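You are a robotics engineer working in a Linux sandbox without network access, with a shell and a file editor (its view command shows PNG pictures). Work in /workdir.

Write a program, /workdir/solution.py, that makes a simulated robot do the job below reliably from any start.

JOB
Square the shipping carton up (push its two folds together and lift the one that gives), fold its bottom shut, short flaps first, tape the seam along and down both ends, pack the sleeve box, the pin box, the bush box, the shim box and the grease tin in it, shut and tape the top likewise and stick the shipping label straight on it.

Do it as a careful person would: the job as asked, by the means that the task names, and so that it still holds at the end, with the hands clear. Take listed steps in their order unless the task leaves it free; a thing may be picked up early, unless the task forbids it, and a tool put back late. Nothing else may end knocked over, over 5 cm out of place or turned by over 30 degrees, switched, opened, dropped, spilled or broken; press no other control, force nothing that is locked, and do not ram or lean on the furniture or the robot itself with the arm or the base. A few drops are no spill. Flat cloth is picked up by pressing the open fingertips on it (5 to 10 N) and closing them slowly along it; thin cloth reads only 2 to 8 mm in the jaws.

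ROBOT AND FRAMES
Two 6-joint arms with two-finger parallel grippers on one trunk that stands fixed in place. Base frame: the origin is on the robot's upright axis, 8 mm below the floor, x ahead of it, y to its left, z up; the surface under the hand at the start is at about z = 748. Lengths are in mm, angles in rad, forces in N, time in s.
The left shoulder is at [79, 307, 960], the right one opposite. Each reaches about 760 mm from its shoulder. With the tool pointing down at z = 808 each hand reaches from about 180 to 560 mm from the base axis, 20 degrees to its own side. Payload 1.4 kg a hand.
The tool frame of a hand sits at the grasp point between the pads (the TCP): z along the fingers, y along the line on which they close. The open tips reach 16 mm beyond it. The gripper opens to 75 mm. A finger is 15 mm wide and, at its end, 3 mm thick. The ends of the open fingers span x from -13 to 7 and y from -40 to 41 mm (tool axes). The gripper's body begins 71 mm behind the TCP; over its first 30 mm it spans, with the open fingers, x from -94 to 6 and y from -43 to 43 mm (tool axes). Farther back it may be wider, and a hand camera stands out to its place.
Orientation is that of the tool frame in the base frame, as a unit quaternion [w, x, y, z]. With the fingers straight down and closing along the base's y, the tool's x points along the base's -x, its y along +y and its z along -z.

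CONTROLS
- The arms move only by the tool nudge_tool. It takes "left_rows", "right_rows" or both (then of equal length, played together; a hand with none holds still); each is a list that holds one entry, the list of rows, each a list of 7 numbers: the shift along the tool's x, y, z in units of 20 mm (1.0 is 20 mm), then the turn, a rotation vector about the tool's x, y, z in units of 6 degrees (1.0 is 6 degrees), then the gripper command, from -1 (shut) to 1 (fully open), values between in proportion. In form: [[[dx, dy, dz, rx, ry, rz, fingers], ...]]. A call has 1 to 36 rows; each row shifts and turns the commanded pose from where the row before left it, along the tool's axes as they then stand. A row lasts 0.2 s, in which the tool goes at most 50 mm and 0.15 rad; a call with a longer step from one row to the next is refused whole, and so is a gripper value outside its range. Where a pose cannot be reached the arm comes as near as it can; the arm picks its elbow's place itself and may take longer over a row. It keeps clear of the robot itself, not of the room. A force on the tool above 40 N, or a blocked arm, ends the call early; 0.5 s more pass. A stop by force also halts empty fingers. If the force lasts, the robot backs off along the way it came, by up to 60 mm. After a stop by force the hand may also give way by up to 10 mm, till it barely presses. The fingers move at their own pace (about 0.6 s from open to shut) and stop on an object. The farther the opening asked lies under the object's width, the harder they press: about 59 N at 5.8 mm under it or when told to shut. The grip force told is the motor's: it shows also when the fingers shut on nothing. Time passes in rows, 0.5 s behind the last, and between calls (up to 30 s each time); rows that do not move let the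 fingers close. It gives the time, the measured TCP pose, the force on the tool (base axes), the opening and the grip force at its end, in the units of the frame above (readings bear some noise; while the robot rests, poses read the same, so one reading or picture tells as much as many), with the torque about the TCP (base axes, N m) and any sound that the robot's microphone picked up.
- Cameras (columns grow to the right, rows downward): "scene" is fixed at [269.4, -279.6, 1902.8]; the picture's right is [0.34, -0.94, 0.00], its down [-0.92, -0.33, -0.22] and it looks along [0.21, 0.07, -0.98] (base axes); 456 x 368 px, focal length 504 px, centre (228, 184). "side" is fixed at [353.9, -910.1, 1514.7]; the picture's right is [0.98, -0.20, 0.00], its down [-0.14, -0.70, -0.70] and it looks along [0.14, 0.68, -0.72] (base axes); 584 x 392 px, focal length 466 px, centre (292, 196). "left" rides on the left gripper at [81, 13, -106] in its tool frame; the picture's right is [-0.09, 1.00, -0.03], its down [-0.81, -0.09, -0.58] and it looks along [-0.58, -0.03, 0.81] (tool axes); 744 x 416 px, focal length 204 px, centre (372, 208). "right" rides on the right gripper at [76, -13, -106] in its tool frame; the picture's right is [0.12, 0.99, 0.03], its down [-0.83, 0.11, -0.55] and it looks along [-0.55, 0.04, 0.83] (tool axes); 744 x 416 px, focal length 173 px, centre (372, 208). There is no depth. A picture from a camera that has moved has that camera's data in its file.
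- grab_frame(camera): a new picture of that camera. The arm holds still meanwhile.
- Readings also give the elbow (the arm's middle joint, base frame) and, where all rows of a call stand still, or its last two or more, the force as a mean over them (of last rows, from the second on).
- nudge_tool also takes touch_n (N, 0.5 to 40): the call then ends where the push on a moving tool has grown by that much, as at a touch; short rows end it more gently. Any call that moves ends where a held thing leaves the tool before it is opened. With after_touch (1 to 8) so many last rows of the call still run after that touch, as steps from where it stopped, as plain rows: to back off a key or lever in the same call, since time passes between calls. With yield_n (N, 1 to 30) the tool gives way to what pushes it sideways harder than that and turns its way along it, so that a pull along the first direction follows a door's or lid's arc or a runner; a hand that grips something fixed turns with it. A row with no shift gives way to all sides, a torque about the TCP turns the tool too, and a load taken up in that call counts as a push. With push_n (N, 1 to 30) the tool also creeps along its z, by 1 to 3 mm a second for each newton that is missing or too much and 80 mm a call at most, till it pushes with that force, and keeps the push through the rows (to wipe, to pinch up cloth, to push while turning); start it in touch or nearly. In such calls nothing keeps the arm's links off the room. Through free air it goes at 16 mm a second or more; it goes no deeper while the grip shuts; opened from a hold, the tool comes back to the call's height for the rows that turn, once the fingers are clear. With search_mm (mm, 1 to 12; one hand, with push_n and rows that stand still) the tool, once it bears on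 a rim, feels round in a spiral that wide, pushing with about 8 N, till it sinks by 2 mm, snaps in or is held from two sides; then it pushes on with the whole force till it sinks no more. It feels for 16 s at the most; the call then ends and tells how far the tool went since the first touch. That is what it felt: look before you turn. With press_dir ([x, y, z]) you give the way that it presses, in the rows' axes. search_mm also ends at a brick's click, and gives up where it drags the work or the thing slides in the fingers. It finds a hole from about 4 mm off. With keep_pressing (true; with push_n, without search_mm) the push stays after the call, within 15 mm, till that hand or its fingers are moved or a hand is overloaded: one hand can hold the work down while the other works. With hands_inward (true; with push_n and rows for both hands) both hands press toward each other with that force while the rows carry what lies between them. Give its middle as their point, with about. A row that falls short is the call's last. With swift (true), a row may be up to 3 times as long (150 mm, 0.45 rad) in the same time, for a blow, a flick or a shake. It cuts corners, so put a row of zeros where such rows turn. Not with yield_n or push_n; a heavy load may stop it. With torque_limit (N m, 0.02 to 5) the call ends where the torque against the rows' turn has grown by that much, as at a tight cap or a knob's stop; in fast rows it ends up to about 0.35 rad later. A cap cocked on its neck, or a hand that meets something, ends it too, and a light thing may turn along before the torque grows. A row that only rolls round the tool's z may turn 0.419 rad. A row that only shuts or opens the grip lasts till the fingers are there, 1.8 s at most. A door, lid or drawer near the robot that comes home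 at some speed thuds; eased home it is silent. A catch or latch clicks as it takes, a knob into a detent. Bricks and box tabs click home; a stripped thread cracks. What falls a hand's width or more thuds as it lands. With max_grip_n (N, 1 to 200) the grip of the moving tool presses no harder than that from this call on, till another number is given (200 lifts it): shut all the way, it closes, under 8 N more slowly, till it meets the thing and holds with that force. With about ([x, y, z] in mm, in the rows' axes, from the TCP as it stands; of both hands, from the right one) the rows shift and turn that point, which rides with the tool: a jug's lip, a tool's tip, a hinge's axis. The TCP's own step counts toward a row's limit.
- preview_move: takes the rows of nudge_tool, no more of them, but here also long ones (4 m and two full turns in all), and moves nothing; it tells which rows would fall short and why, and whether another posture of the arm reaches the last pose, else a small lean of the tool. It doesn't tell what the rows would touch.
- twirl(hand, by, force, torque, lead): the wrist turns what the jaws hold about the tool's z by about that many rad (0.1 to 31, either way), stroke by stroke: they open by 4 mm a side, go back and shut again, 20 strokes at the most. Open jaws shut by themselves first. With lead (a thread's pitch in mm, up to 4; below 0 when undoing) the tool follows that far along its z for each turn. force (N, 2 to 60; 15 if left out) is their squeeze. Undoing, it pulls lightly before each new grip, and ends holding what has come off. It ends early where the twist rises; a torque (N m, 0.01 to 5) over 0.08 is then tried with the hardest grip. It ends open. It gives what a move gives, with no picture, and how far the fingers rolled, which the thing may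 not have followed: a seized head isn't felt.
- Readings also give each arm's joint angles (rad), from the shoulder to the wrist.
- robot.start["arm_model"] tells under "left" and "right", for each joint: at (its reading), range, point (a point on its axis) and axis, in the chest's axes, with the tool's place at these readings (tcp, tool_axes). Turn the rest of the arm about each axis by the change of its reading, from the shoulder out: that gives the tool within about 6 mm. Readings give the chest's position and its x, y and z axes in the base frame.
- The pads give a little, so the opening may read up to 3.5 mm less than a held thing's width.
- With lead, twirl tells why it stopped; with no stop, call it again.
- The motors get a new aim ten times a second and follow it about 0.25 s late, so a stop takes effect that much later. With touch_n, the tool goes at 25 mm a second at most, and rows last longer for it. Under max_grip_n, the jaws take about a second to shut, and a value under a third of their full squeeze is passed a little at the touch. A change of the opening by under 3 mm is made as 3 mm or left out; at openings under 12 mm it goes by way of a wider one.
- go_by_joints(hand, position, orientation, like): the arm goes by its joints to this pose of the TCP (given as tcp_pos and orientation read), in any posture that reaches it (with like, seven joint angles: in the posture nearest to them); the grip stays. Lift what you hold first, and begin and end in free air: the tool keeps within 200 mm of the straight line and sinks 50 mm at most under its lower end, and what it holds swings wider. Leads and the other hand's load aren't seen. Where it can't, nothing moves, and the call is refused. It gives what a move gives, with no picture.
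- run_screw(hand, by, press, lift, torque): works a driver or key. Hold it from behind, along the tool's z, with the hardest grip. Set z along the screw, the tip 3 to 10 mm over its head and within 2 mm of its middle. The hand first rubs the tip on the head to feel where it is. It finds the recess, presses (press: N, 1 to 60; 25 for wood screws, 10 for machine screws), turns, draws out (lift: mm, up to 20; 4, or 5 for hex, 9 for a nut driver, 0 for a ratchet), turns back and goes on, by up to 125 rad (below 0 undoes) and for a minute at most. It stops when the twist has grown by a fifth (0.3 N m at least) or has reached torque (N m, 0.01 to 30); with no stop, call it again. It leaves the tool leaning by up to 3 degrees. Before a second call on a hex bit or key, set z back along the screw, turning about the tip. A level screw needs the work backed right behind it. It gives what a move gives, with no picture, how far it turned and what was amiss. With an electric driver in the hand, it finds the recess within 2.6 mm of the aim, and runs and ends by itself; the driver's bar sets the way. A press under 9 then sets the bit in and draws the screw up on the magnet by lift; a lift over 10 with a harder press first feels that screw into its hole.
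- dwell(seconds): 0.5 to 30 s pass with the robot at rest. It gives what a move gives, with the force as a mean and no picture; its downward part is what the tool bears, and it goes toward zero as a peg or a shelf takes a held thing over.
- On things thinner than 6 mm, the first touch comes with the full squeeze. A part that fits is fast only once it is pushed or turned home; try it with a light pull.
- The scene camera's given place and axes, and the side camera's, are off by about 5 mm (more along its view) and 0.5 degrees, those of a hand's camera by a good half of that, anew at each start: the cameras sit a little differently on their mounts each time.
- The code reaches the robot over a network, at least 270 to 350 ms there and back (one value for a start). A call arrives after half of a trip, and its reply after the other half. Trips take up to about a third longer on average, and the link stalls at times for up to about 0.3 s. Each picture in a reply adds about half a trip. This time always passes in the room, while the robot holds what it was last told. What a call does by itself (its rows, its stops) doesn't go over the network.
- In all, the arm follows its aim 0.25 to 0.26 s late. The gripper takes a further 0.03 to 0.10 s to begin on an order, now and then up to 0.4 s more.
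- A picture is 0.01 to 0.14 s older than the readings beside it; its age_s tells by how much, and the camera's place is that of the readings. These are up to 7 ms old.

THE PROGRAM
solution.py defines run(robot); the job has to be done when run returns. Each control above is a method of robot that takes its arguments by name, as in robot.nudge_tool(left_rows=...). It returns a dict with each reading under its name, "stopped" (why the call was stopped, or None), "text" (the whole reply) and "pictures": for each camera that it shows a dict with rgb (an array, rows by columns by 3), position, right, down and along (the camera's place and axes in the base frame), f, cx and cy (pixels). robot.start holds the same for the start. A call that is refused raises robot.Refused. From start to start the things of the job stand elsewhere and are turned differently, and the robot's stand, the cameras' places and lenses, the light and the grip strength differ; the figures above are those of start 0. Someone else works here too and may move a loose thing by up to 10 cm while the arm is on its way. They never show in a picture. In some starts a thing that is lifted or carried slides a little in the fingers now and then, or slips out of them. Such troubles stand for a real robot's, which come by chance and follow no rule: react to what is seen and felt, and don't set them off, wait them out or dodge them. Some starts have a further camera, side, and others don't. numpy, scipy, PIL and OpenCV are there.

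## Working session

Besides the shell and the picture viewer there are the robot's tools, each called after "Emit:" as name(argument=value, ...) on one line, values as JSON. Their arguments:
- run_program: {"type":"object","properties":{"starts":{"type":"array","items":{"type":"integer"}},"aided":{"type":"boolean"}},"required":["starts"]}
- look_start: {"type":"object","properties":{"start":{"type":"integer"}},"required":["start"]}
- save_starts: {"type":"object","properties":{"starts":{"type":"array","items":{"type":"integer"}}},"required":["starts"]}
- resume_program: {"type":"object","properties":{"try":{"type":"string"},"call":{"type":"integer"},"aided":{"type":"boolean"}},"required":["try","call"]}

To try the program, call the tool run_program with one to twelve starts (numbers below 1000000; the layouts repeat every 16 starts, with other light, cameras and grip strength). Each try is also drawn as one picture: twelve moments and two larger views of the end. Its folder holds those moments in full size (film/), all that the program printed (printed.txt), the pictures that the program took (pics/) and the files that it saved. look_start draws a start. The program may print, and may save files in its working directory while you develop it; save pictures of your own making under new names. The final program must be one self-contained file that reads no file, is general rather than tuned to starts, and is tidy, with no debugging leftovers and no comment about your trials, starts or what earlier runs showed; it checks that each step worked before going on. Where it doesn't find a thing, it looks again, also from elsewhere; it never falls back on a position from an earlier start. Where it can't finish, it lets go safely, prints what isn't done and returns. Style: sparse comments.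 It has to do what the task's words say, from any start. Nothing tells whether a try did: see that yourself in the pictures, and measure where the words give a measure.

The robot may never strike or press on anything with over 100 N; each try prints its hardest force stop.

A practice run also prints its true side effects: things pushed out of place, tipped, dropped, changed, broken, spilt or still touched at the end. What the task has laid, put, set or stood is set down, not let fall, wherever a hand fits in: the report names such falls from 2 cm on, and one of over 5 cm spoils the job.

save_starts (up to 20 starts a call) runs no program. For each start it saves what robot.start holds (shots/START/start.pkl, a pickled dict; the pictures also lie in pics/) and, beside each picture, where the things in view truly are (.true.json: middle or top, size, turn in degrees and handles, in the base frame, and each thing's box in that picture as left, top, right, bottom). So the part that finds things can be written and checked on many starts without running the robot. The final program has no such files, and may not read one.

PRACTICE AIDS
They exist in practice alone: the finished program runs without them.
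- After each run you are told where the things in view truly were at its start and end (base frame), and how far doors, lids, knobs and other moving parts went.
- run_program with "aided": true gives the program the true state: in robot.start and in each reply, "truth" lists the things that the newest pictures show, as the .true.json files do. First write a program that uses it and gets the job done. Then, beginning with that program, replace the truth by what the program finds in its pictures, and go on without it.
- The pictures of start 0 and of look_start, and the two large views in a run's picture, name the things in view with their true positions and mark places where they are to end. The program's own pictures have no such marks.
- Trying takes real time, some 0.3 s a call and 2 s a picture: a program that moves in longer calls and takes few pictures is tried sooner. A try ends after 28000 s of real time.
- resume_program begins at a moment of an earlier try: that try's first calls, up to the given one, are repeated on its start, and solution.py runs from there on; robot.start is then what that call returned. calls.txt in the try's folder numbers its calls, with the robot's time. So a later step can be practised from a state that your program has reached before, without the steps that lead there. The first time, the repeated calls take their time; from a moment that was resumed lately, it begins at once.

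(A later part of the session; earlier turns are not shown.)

View /workdir/v/m.png

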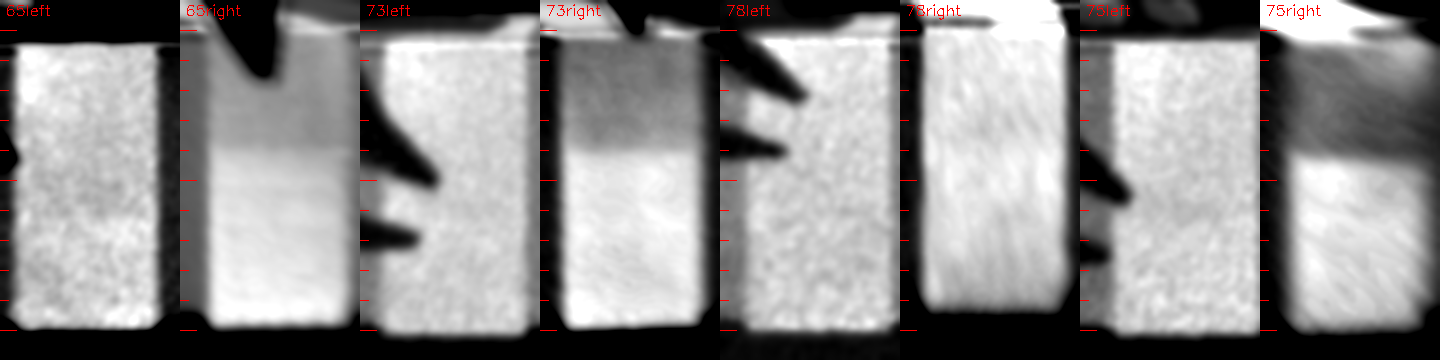

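```bash
cd /workdir && wc -l src/*.py
```

```text
   134 src/base.py
   117 src/dbg.py
   227 src/handle.py
   688 src/job.py
    14 src/main.py
   208 src/motion.py
   234 src/plan.py
   160 src/sight.py
   281 src/things.py
   256 src/vision.py
  2319 total
```

```bash
cd /workdir && cat src/handle.py
```

```text
def persistent(step):
    """Repeats a step with a thing that was moved or has slipped."""
    def repeat(self, thing, *arguments, **options):
        for left in range(4, -1, -1):
            try:
                return step(self, thing, *arguments, **options)
            except Missed as trouble:
                note("MISSED", trouble)
                self.recover(thing)
                if not left:
                    raise Failure(trouble)
    return repeat


def cubes(balls):
    return list(balls[:, None, :3] + (2 * CORNERS - 1) * balls[:, None, 3:])


class Handler(Observer):
    reserved, rehearsing = (), False

    def fixtures(self):
        return [*self.bench.bodies(), *self.leaflet.bodies(), *self.label.bodies()]

    def arrange(self, plan, low, high, what, path=(), least=0.0):
        """Chooses the style of a plan, and moves things aside that cramp it or lie in the carton's path."""
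        if self.rehearsing:
            raise Rehearsal(plan, low, high)
        self.clear(path)
        found = self.search(plan, low, high, self.obstacles(self.carton), (0.7, 0.5, 0.35))
        if found[0] < 0.5:
            free = self.search(plan, low, high, self.fixtures())
            if free[0] >= least and (free[0] > found[0] + 0.15 or found[0] < least):
                self.clear([*path, *cubes(np.vstack([self.swept(plan(*free[1:]), side) for side in SIGN]))])
                found = free
        return self.adopt(plan, found, what, least)

    def site(self, carton, step, low, high, enough=0.55, wish=lambda *way: 1):
        """The least shift and turn (degrees) of an imagined carton that gives a step room."""
        ghost, fixtures, solid = copy.copy(self), self.fixtures(), carton.solid()
        ghost.carton, ghost.rehearsing = carton, True
        try:
            step(ghost)
        except Rehearsal as rehearsal:
            plan, *ranges = rehearsal.args

        def elsewhere(x, y, yaw, *style):
            R = turn(yaw * DEG * EZ)
            p = carton.p + (x, y, 0) - R @ carton.p
            yield 0.8 - math.hypot(x, y, 4 * yaw) / 500
            yield wish(x, y, yaw)
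            if x or y or yaw:
                yield (Room(fixtures[1:]).distance(placed(solid, p, R)) - 5) / 15
                yield (self.bench.inland(p + R @ carton.p) - 84) / 15
            for step in plan(*style):
                if isinstance(step, tuple):
                    step = p + step[0] @ R.T, {side: (p + R @ pose[0], R @ pose[1], *pose[2:]) for side, pose in step[1].items()}
                yield step

        if wish(0, 0, 0) >= enough and self.search(plan, *ranges, fixtures, (enough, enough))[0] >= enough:
            return np.zeros(3)
        found = self.search(elsewhere, (*low, *ranges[0]), (*high, *ranges[1]), fixtures, (0.5, 0.4, 0.3, 0.2))
        note("site", vec(*found[1:4]), round(found[0], 2))
        return vec(*found[1:4])

    def clear(self, blocks, spared=None, **options):
        self.look_for_strays()
        for thing in self.loose():
            if len(blocks) and thing is not spared and Room(blocks).distance(thing.solid()) < 12:
                self.set_aside(thing, blocks, **options)

    def set_aside(self, thing, blocks=(), **options):
        zone = Room(blocks, self.reserved)
        self.carry(thing, lambda place: [(zone.distance(place.solid()) - 12) / 25], **options)

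    def approach(self, arm, place, hold):
        for up in (50, 0):
            yield place.bodies()[1:], {arm.side: place.held(hold, place.wide, up)}

    def confirm(self, arm, thing):
        expected = thing.p
        seen = thing.track([self.view(arm.side)])
        note("  hover", round(seen, 2), thing.p - expected)
        if seen < 0.2 or np.linalg.norm(thing.p - expected) > 15:
            raise Missed(f"the {thing.name} has moved")

    def take(self, arm, thing, hold):
        self.travel(arm, *thing.held(hold, thing.wide, 50))
        self.confirm(arm, thing)
        self.go(arm, thing.held(hold, thing.wide, 24), speed=60, rest=1)
        self.settle(arm, within=2)
        if self.go(arm, thing.held(hold, thing.wide), speed=50, rest=1) or arm.p[2] > arm.aim[0][2] + 8:
            raise Missed(f"the fingers do not get round the {thing.name}")
        note("  down", arm.p - arm.aim[0])
        self.settle(arm, within=2)
        self.grip(arm, 0, rest=6, max_grip_n=thing.grip)
        if abs(arm.gap - thing.width) > 7:
            raise Missed(f"the {thing.name} is not between the fingers")
        p, R = arm.aim
        arm.load, arm.hold, arm.burden = thing, hold, (thing.weight, (thing.bodies().mean((0, 1)) - p) @ R)
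        arm.carried = placed(thing.balls, -hold[0] @ hold[1], hold[1].T)
        self.go(arm, at(p + 25 * EZ), speed=50, rest=1)
        note("  took", round(arm.gap - thing.width, 1), arm.p - arm.aim[0], inhand(arm))

    def check_hold(self, arm):
        arm.hold = arm.load.seat(self.view(arm.side), arm.p, arm.R, arm.hold)

    def put(self, arm, goal, opening):
        self.go(arm, goal.held(arm.hold, 0, 10), speed=60, rest=1)
        if arm.p[2] < arm.aim[0][2] + 14:
            self.settle(arm, within=2)
            self.go(arm, goal.held(arm.hold, 0, -2), speed=20)
        arm.load.p, arm.load.R = goal.p, goal.R
        arm.unload()
        self.go(arm, at(), rest=1)
        note("  put", arm.p - arm.aim[0])
        self.release(arm, opening)
        self.go(arm, at(arm.aim[0] + 42 * EZ), speed=60)
        arm.idle = True

    def recover(self, thing):
        for arm in self.arms.values():
            if arm.load is thing and arm.gap < thing.width - 9:
                arm.unload()
                thing.p = vec(*arm.p[:2], self.rig.table)
            elif not arm.idle and not arm.load and arm.p[2] < self.rig.table + 55:
                self.release(arm, thing.wide)
                self.go(arm, at(arm.aim[0] + 45 * EZ), speed=60)
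        for arm in self.arms.values():
            self.go(arm, at(push=NO_PUSH))
            arm.idle, arm.edge = True, FINGER_EDGE
        if thing not in (self.left.load, self.right.load):
            self.locate(thing)

    @persistent
    def carry(self, thing, wish, more=((), ()), near=None, leeway=(300, 480, 180), insist=True):
        """Moves a thing to a free place on the table at which the wish, a plan with more style, is comfortable."""
        self.look_for_strays()
        others, near = Room(self.obstacles(thing, self.bench)), near or thing

        def spot(x, y, yaw):
            return thing.moved(vec(near.p[0] + x, near.p[1] + y, self.rig.table), turn(yaw * DEG * EZ) @ near.R)

        def pick(*grip):
            yield 0.92 - 0.65 * math.sqrt(abs(grip[2]) / thing.holds[1][2])
            if not arm.load:
                yield from self.approach(arm, thing, thing.hold(*grip))

        def plan(tilt, heading, lean, x, y, yaw, *style):
            goal = spot(x, y, yaw)
            yield 1.05 - math.hypot(x, y) / 1000
            yield (self.bench.inland(goal.bodies()).min() - 3) / 20
            yield (others.distance(goal.solid()) - 8) / 15
            yield from wish(goal, *style)
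            yield from self.approach(arm, goal, arm.hold if arm.load else thing.hold(tilt, heading, lean))
            yield from pick(tilt, heading, lean)

        arms, reached = sorted(self.arms.values(), key=lambda arm: SIGN[arm.side] * (thing.p[1] + 120)), False
        for arm in [arm for arm in arms if arm.load is thing] or [arm for arm in arms if not arm.load]:
            low, high = (*thing.holds[0], *-vec(*leeway), *more[0]), (*thing.holds[1], *leeway, *more[1])
            carried, arm.carried = arm.carried, np.zeros((0, 4))
            found = self.search(pick, *thing.holds, self.obstacles(thing), (0.2, 0.2))
            if found[0] >= 0.2:
                reached, found = True, self.search(plan, low, high, self.obstacles(thing))
            arm.carried = carried
            if reached and found[0] < 0.2: note("cannot", thing.name + arm.side, round(found[0], 2))
            if found[0] >= 0.2:
                break
        else:
            if insist and not arm.load:
                self.clear(self.reserved if reached else cubes(thing.solid() + (0, 0, 0, 25)), thing, insist=False)
                return self.carry(thing, wish, more, near, leeway, False)
            raise NoRoom(f"there is no room to move the {thing.name}")
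        style = self.adopt(plan, found, f"move the {thing.name}")
        goal = spot(*style[3:6])
        if not arm.load:
            self.take(arm, thing, thing.hold(*style[:3]))
        self.travel(arm, *goal.held(arm.hold, 0, 40))
        self.check_hold(arm)
        self.put(arm, goal, thing.wide)

    def fetch(self, thing, hold, headings, blocks=()):
        """Takes a thing with the right hand; where it lies awkwardly it is first moved, to beyond the blocks."""
        zone = Room(blocks, self.carton.bodies())

        def pick(place, heading):
            yield from self.approach(self.right, place, hold(heading))

        def wish(place, heading):
            yield (zone.distance(place.solid()) - 12) / 25
            yield from pick(place, heading)

        plan, more = functools.partial(pick, thing), (headings[:1], headings[1:])
        for attempt in range(3):
            found = self.search(plan, *more, self.obstacles(thing))
            if found[0] > 0.15 or attempt == 2:
                break
            self.carry(thing, wish, more)
        heading, = self.adopt(plan, found, f"take the {thing.name}")
        self.take(self.right, thing, hold(heading))

    def put_back(self, thing, home):
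        def wish(place, *grip):
            for end in (place, home):
                yield from self.approach(self.right, end, thing.hold(*grip))

        restore = functools.partial(self.carry, thing, lambda place: [], near=home, leeway=(12, 12, 7), insist=False)
        try:
            restore()
        except NoRoom:
            self.carry(thing, wish, thing.holds)
            restore()

    def let_go(self):
        """Sets down what is held and takes the hands away."""
        regardless = contextlib.suppress(Failure, self.robot.Refused)
        for arm in self.arms.values():
            with regardless:
                self.go(arm, at(push=NO_PUSH))
            arm.idle, arm.edge = True, FINGER_EDGE
        for arm in self.arms.values():
            with regardless:
                if arm.load:
                    self.set_aside(arm.load)
            with regardless:
                if self.standing:
                    self.withdraw(arm)
```

```bash
cd /workdir && sed -n 1,360p src/job.py
```

```text
def roller_at(point, pull, lean, hold):
    """The tool's pose for the gun's roller at this point, with the handle leant (degrees) the way of the pull."""
    down = -math.cos(lean * DEG) * EZ - math.sin(lean * DEG) * pull
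    R = frame(cross(EZ, pull), down)
    return point + R @ (hold[0] - ROLLER), R @ hold[1], 0


def roller_edge(hold):
    return (ROLLER - hold[0]) @ hold[1], EZ @ hold[1]


def attempts(done, complaint, count=4):
    """Goes round till something is done."""
    for attempt in range(count + 1):
        if done():
            return
        if attempt == count:
            raise Failure(complaint)
        yield attempt


WORK = Gun.hold(20, 180)
FINGER_RIDGES = np.array([(x, y, -40) for x in (0, -35) for y in (-9, 9)])


class Packer(Handler):
    def drag(self, way, yaw):
        """Slides and turns (degrees) the flat carton under the open fingertips."""
        carton, right = self.carton, self.right
        path = [carton.p + t * way + (body - carton.p) @ turn(t * yaw * DEG * EZ).T for t in (0.3, 0.6, 1) for body in carton.bodies()]

        def pose(t, heading, tilt, across):
            point = carton.p + t * way + across * turn(t * yaw * DEG * EZ) @ carton.ahead + 6.3 * EZ
            return tip_at(point, hand(level(heading + t * yaw), tilt), 75, TIP + 5 * EX)

        style = self.arrange(lambda *style: [(path, {"right": pose(t, *style)}) for t in (0, 1)],
                             (-40, 0, -40), (70, 20, 40), "slide the carton", path)
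        self.travel(right, *shifted(pose(0, *style), 30 * EZ))
        self.go(right, pose(0, *style), at(push=-12 * EZ), at(push=5 * unit(way) - 12 * EZ), speed=40)
        end = pose(1, *style)
        for _ in range(3):
            self.go(right, at(right.aim[0] + (end[0] - right.p) * (1, 1, 0), end[1]), speed=40, spin=0.15, rest=1)
            note("dragged", right.p - end[0], ang("w"))
        self.go(right, (*end, -12 * EZ), at(push=NO_PUSH), shifted(end, 40 * EZ))
        before, carton.p, carton.R = copy.copy(carton), carton.p + way, turn(yaw * DEG * EZ) @ carton.R
        self.watch(before, opening=0)

    def square(self):
        carton, least = self.carton, 90.5
        for _ in attempts(lambda: carton.opening > least * DEG, "the carton does not stay square", 10):
            least -= 1.5 * (carton.opening > 80 * DEG)
            if carton.opening < 8 * DEG:
                self.lay_ready()
            self.push_over()

    def lay_ready(self):
        """Brings the flat carton's folds within reach, and across the right arm, which is too stiff lengthwise."""
        def wish(x, y, yaw):
            # It turns under the fingertips only while it slides.
            return 1 + min((math.hypot(x, y) - 5 * abs(yaw)) / 30, (yaw - self.carton.turn_to(-18) / DEG) / 22)

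        for enough in (0.5, 0.4, 0.3):
            x, y, yaw = self.site(self.carton, Packer.push_over, (-100, -140, -28), (170, 140, 28), enough, wish)
            if math.hypot(x, y) < 8:
                break
            self.drag(vec(x, y, 0), yaw)

    def push_over(self):
        """Holds the lower layer by the left fold, and lifts the right fold and pushes it over toward that."""
        carton, left, right = self.carton, self.left, self.right
        c, u, v, flat = carton.origin(), carton.R[:, 0], carton.R[:, 1], carton.opening < 8 * DEG
        first, last = max(1, carton.opening / DEG - 3), 80 if flat else 146
        shapes = {angle: carton.opened(angle + 1).bodies() for angle in (first, 134, 90, 60)}

        def pin(along, tilt, lean):
            return tip_at(c + along * u - max(108, 125 - first / 2) * v + CARD * EZ, hand(v, tilt, lean, 90))

        def scoop(angle, across, lean, heading, roll):
            R = turn(heading * DEG * EZ) @ hand(v, 0, lean, roll)
            radial, radius = math.cos(angle * DEG) * u + math.sin(angle * DEG) * EZ, max(130, 146 - angle / 2)
            point = c + 110 * u + across * v + CARD * EZ + radius * radial - 6 * cross(radial, v)
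            return tip_at(point, R, 75, TIP - 40.5 * EY)

        def plan(*style):
            yield shapes[first], {"left": (*shifted(pin(*style[:3]), -15 * v * flat), -12 * EZ)}
            for angle, blocks in shapes.items():
                yield blocks, {"left": pin(*style[:3]), "right": shifted(scoop(angle, *style[3:]), 16 * u * (angle == first))}

        def arc(start, end):
            return [scoop(angle, *style[3:]) for angle in np.linspace(start, end, 2 + int(abs(end - start) / 10))[1:]]

        style = self.arrange(plan, (12 if flat else -20, 30, -25, -36, 34, -30, -20), (30, 36 + first / 3, 10, -20, 50, 20, 20),
                             "square the carton", shapes[134] + 25 * EZ)
        reached = first
        if self.pin_down(pin(*style[:3]), v, flat):
            pose, pinned = scoop(first, *style[3:]), left.p[2]
            self.travel(right, *shifted(pose, 16 * u + 30 * EZ if flat else 40 * u))
            self.go(right, shifted(pose, 16 * u), speed=30)
            self.settle(right, within=1)
            self.go(right, shifted(pose, 14 * u - 5 * EZ), shifted(pose, -9 * u - 5 * EZ), speed=20, rest=1)
            note("scoop1", (right.p - pose[0]) @ carton.R, ang("w"))
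            while reached < last and -2.5 < left.p[2] - pinned < 4:
                start, reached = reached, min(last, reached + 7 + reached / 3)
                self.go(right, *arc(start, reached), speed=min(70, 20 + reached))
                note("  ", round(reached), round(left.p[2] - pinned, 1), (right.p - right.aim[0]) @ carton.R, ang("w"))
            self.robot.dwell(seconds=2 if flat else 10)
            start, reached = reached, max(first, 0.75 * reached - 19)
            self.go(right, *arc(start, reached), speed=70)
            self.go(right, shifted(scoop(reached, *style[3:]), 45 * u), speed=25)
        self.go(left, at(push=NO_PUSH), at(left.aim[0] + 25 * EZ - (30 if reached > 8 else 5) * v))
        left.idle = right.idle = True
        vars(carton).update(vars(carton.opened(reached + 1)))
        self.watch(*map(carton.opened, (2, 25, 55, 85)), opening=0.15)

    def pin_down(self, pose, inward, flat):
        """Presses the left fingertips on the lower flap; of a flat carton only a rim stands out, which is felt for."""
        left = self.left

        def press(pose):
            self.go(left, pose, speed=20, rest=1)
            touch = left.p[2]
            self.go(left, at(push=1.5 * inward - 12 * EZ), rest=2)
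            note("  pin", touch - pose[0][2], left.p - pose[0], ang("w"))
            return touch, left.p[2]

        self.travel(left, *shifted(pose, 25 * EZ - 20 * inward))
        if not flat:
            self.go(left, shifted(pose, 8 * EZ - 5 * inward), speed=40)
            self.settle(left)
            press(shifted(pose, -5 * EZ))
            return True
        touch, table = press(shifted(pose, -12 * EZ - 15 * inward))
        pose = shifted(pose, (touch + CARD + 4.5 - pose[0][2]) * EZ)
        for _ in range(4):
            self.go(left, at(push=NO_PUSH), at(left.aim[0] + 16 * EZ), shifted(pose, -15 * inward), shifted(pose, -8 * inward), speed=40)
            self.settle(left, within=1)
            self.go(left, shifted(pose, 6 * inward), speed=20, rest=1)
            note("pin0", (left.p - pose[0]) @ self.carton.R)
            step = press(shifted(pose, 7 * inward - 9 * EZ))[1] - table
            note("step", round(step, 1))
            if 1.8 < step < 5.5:
                return True
            pose = shifted(pose, np.clip(CARD - step, -1.5, 1) * EZ + 4 * inward)
        return False

    def tip_up(self, x, y, heading):
        """Stands the lying carton on its far end: lifts its upper flap, carries it pinched and eases it over."""
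        carton, arm = self.carton, self.right
        u, v, yaw = carton.seam, carton.ahead, carton.turn_to(heading)
        own = carton.bodies() - carton.p
        flap = int(np.argmax(own.mean(1) @ (EZ - v)))
        far, near, half = (own @ v).max(), (own @ v).min(), own[..., 2].max()
        heel, tip = far * v - half * EZ, (near + 22) * v + (half - CARD / 2) * EZ
        first, last = carton.p + heel, vec(x, y, self.rig.table) - turn(yaw * EZ) @ (half * v)
        stages = {}
        for angle in (0, 8, 16, 25, 32, 37, 42, 47, 52, 55, 65, 74, 82, 90):
            t = np.clip((angle - 32) / 20, 0, 1)
            R = turn(t * yaw * EZ) @ turn(-angle * DEG * u)
            p = first + t * (last - first) - R @ heel + 25 * (25 < angle < 55) * EZ
            stages[angle] = p, R, p + np.delete(own, flap, axis=0) @ R.T

        def pose(angle, style, opening, back=0):
            p, R, _ = stages[angle]
            along, heading = style
            askew = turn((angle - np.clip(angle, 25, 65)) * DEG * u)
            return tip_at(p + R @ (tip + along * u - back * v), R @ askew @ hand(v, 90, heading, -90 * SIGN[arm.side]), opening)

        def plan(*style):
            yield 0.97 - abs(style[0] - 3) / 45
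            for angle, opening, back in ((0, 40, 31), (90, 40, 30), (65, 0, 0), (52, 0, 0), (32, 0, 0), (25, 0, 0), (0, 40, 0)):
                yield stages[angle][2], {arm.side: pose(angle, style, opening, back)}

        style = self.arrange(plan, (-50, -40), (50, 40), "stand the carton up",
                             [body for p, R, _ in list(stages.values())[4:] for body in p + own @ R.T])
        self.travel(arm, *pose(0, style, 40, 31))
        self.go(arm, pose(0, style, 40), speed=50)
        self.settle(arm)
        self.go(arm, *[pose(a, style, 16) for a in (0, 8, 16, 25)], speed=50, rest=1)
        self.grip(arm, 0)
        note(ang("w"), arm.p - arm.aim[0], arm.gap)
        reached, before = 25, copy.copy(carton)
        if arm.gap > 1:
            self.go(arm, at(push=1.7 * EZ), *[pose(a, style, 0) for a in (32, 37, 42, 47, 52)], speed=70, spin=0.3, rest=1)
            self.settle(arm, within=4)
            note(ang("w"), arm.p - arm.aim[0], arm.gap)
            reached = 52
        if arm.gap > 1:
            self.go(arm, (*pose(55, style, 0), NO_PUSH), pose(65, style, 0), pose(74, style, 0), speed=45, spin=0.3)
            note(ang("w"), arm.p - arm.aim[0], arm.gap)
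            reached = 74
        if arm.gap > 1:
            self.go(arm, pose(82, style, 16), pose(90, style, 16), speed=45, spin=0.3, rest=1)
            reached = 90
        self.go(arm, at(opening=40, push=NO_PUSH), at(), pose(reached, style, 40, 35), speed=60)
        arm.idle = True
        carton.p, carton.R = stages[90][0], stages[90][1] @ carton.R
        self.watch(*[before] * (reached < 90), opening=0.1, flaps=0.1)

    def shift(self, x, y, heading, within=21):
        """Slides the standing carton."""
        carton = self.carton
        for _ in range(3):
            yaw, way = carton.turn_to(heading), vec(x, y, carton.p[2]) - carton.p
            if np.linalg.norm(way) < within and abs(yaw) < within / 3 * DEG:
                break
            self.clasp([(carton.p + t * way, turn(t * yaw * EZ), 0) for t in np.linspace(0, 1, 5)], 6 + carton.upper,
                       (75, 0, 5), (80, 0, 27))

    def lay_over(self):
        """Rolls the standing carton onto its far side."""
        carton = self.carton
        held, stages = carton.p - 20 * carton.ahead, []
        for angle in range(0, 91, 15):
            R = turn(-angle * DEG * carton.seam)
            p = held + 0.6 * angle * carton.ahead
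            p[2] = self.rig.table - ((carton.bodies() - held) @ R.T)[..., 2].min() + 8 * (0 < angle < 60)
            stages.append((p, R, 0.9 * (0 < angle < 90)))
        self.clasp(stages, 7, (78, 0, 0), (88, 90, 0))

    def clasp(self, stages, squeeze, low, high):
        """Moves the carton between the left pads and the right fingertips through (held point, turn, lift) stages."""
        carton = self.carton
        u, v, held = carton.seam, carton.ahead, stages[0][0]
        path = [p + (carton.bodies() - held) @ R.T for p, R, _ in stages]
        yaws = [math.atan2(R @ u @ v, R @ u @ u) for _, R, _ in stages]

        def hands(k, style, off=0, force=squeeze):
            p, R, lift = stages[k]
            pitch, spin, up, tilt, lean, roll, follow = style
            pads = R @ turn(spin * DEG * u) @ hand(u, pitch)
            prop = turn((yaws[-1] / 2 + follow * (yaws[k] - yaws[-1] / 2)) * EZ) @ hand(v, tilt, lean, -roll)
            return {"left": (*tip_at(p + up * EZ - (116 + off) * R @ u, pads, 50), lift * EZ + force * R @ u),
                    "right": (*tip_at(p + up * EZ + (117 + off) * R @ u, prop), lift * EZ - force * R @ u)}

        def plan(*style):
            for k in range(len(stages) - 1, -1, -2):
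                yield path[k], hands(k, style)
            for k in (0, -1):
                yield path[k], hands(k, style, 25, 0)

        style = self.arrange(plan, (*low, 0, 25, 0, 0), (*high, 70, 70, 110, 1), "move the carton", np.vstack(path))
        for side, arm in self.arms.items():
            self.travel(arm, *hands(0, style, 25)[side][:3])
        self.move(**hands(0, style, 8, 0), speed=50)
        self.settle(*self.arms.values())
        self.both([hands(0, style, 0, force) for force in range(squeeze + 1)], speed=20)
        for k in range(1, len(stages)):
            self.both([hands(k, style)], speed=50, spin=0.3, rest=1)
        note(ang("w"), self.left.p - self.left.aim[0], self.right.p - self.right.aim[0])
        self.both([hands(-1, style, 0, force) for force in range(squeeze, -1, -1)] + [hands(-1, style, 25, 0)], speed=40)
        self.left.idle = self.right.idle = True
        before, (p, R, _) = copy.copy(carton), stages[-1]
        carton.p, carton.R = p + R @ (carton.p - held), R @ carton.R
        self.watch(before)

    def true_up(self):
        """Pushes the standing carton's two sharper edges together, each between the fingertips of a hand."""
        carton, skew = self.carton, np.sign(90 * DEG - self.carton.opening)

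        def corner(opening):
            point = carton.R @ (LENGTH * EX + skew * WIDTH * vec(math.cos(opening), 0, math.sin(opening))) / 2
            return point * np.sign(point @ carton.seam)

        def fork(s, radius, force, tilt, lean, roll):
            R = hand(carton.ahead, tilt, s * lean, -s * roll)
            span = abs(R[:, 1] @ cross(EZ, out))
            return *tip_at(carton.p + 35 * EZ + s * (radius + 16 - 18 * span) * out, R, 36), -s * force * out

        def hands(style, radius, force=0):
            return {"left": fork(-1, radius, force, *style[:3]), "right": fork(1, radius, force, *style[3:])}

        def plan(*style):
            for _, R, *_ in hands(style, first).values():
                yield 1.3 * abs(R[:, 1] @ cross(EZ, out)) - 1.5 * abs(R[:, 1] @ out) - 0.2
            for blocks, radius in ((carton.bodies(), first + 25), (carton.bodies(), first), ((), last)):
                yield blocks, hands(style, radius)

        out, (first, last) = unit(corner(carton.opening)), np.linalg.norm([corner(carton.opening), corner(90 * DEG)], axis=1)
        style = self.arrange(plan, (-30, 10, -110) * 2, (70, 75, 130) * 2, "true the carton up")
        for side, arm in self.arms.items():
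            self.travel(arm, *hands(style, first + 25)[side][:3])
        self.both([hands(style, first), hands(style, last, 1.1)], speed=20, rest=1)
        self.settle(*self.arms.values(), within=3)
        note("  true", ang("w"))
        self.both([hands(style, last + 5), hands(style, first + 25)], speed=30)
        self.left.idle = self.right.idle = True
        before, carton.opening = copy.copy(carton), 90 * DEG
        carton.R = turn(cross(unit(corner(90 * DEG)), out)) @ carton.R
        self.watch(before, opening=0.1)

    def bend(self, poses, first, last, force):
        """Follows the flaps from their first angles (one for each hand), pushing as hard as they turn out to need."""
        arms = [self.arms[side] for side in first]
        floor = vec(*first.values())
        angles, forces, asked = floor, np.full(len(arms), force), floor.min()
        for _ in range(13):
            steps = np.linspace(asked, min(last, angles.min() + 12 + asked / 6), 5)[1:]
            asked = steps[-1]
            self.move(**{side: [poses(side, max(a, first[side]), 0, f * min(1, max(a, first[side]) / 12)) for a in steps]
                         for side, f in zip(first, forces)}, speed=40, rest=1)
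            lag = vec(*[(arm.aim[0] - arm.p) @ unit(arm.push) for arm in arms])
            angles, forces = np.maximum(asked, floor) - lag, np.clip(forces + 0.09 * lag, 0.4 * force, 2 * force)
            note(" ", round(asked), angles, forces, ang("lbf", "rbf", "fbf", "kbf") if not self.carton.upper else ang("ltf", "rtf", "ftf", "ktf"))
            if asked == last and angles.min() > last - 3:
                break
        return np.minimum(angles, last)

    def crease(self, toward, goal, force, slope, low, high, aid=None):
        """Folds two opposite flaps at once, so that the pushes on the carton cancel. The right hand's faces this way."""
        carton, before, ahead = self.carton, copy.deepcopy(self.carton), self.carton.ahead
        hinges = {side: carton.hinge(s * toward) for side, s in SIGN.items()}
        numbers = [hinge[0] for hinge in hinges.values()]
        start = min(0, *carton.flaps[carton.upper, numbers] / DEG + 5)
        whole = carton.bodies()
        rest = np.delete(whole, [3 * k + 1 + carton.upper for k in numbers + [1, 3]], axis=0)

        def plough(style, side):
            """The tool's axes, and its leading finger edge as inward + i upward and along the seam."""
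            s = SIGN[side]
            tilt, lean, roll = np.reshape(style[1:], (2, 3))[int(s > 0)]
            R = hand(ahead, tilt, s * lean, -s * roll)
            edge = min(FINGER_RIDGES @ R.T, key=lambda edge: math.atan2(edge[2], -s * edge @ toward))
            return R, edge @ (1j * EZ - s * toward), edge @ carton.seam

        def pose(style, side, angle, off=0, force=0):
            s, (R, edge, along), tilt = SIGN[side], plough(style, side), max(0, slope - angle) * DEG
            point = on_flap(hinges[side], angle, FLAP - 19 * math.cos(tilt), 19 * math.sin(tilt))
            point += (s * style[0] * min(1, 0.4 + angle / 80) - 19 * along / abs(edge) * (slope > 30)) * carton.seam
            point -= 55 * carton.seam * bool(aid and s < 0)
            inward = -hinges[side][2] * math.cos(max(slope, angle) * DEG) - EZ * math.sin(max(slope, angle) * DEG)
            return *tip_at(point - (off + 3) * inward, R), force * inward

        def plan(*style):
            yield 1 - style[0] / 80
            for side in SIGN if slope > 30 else ():
                yield 1.1 - abs(90 - np.angle(plough(style, side)[1], deg=True) - slope) / 15
            for blocks, angle, off in ((rest, goal, 0), (whole, start, 20), (rest, 0.6 * goal - 15, 20), (rest, 30, 0), (rest, 55, 0)):
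                yield blocks, {side: pose(style, side, angle, off) for side in SIGN}
            for up in (0, 70) if aid else ():
                yield (), {"left": pose(style, "left", aid), "right": self.bar(up)}

        def touch(*sides):
            for side in sides:
                self.travel(self.arms[side], *poses(side, start, 20)[:3])
            self.move(**{side: poses(side, start, 8) for side in sides}, speed=40)
            self.settle(*[self.arms[side] for side in sides])
            self.move(**{side: poses(side, 0) for side in sides}, speed=20)

        poses = functools.partial(pose, self.arrange(plan, low, high, "fold the flaps"))
        if aid:
            away = self.hold_down(numbers[0], aid, [poses("left", 0, 20), poses("left", aid)])
            touch("left")
            self.bend(poses, {"left": 0}, aid, force)
            carton.flaps[carton.upper, numbers[0]] = aid * DEG
            self.go(self.right, at(push=NO_PUSH), away, speed=70)
            note("away", ang("ltf", "rtf", "ftf", "ktf"))
            touch("right")
        else:
            touch("left", "right")
        reached = self.bend(poses, {"left": aid or 0, "right": 0}, goal, force)
```

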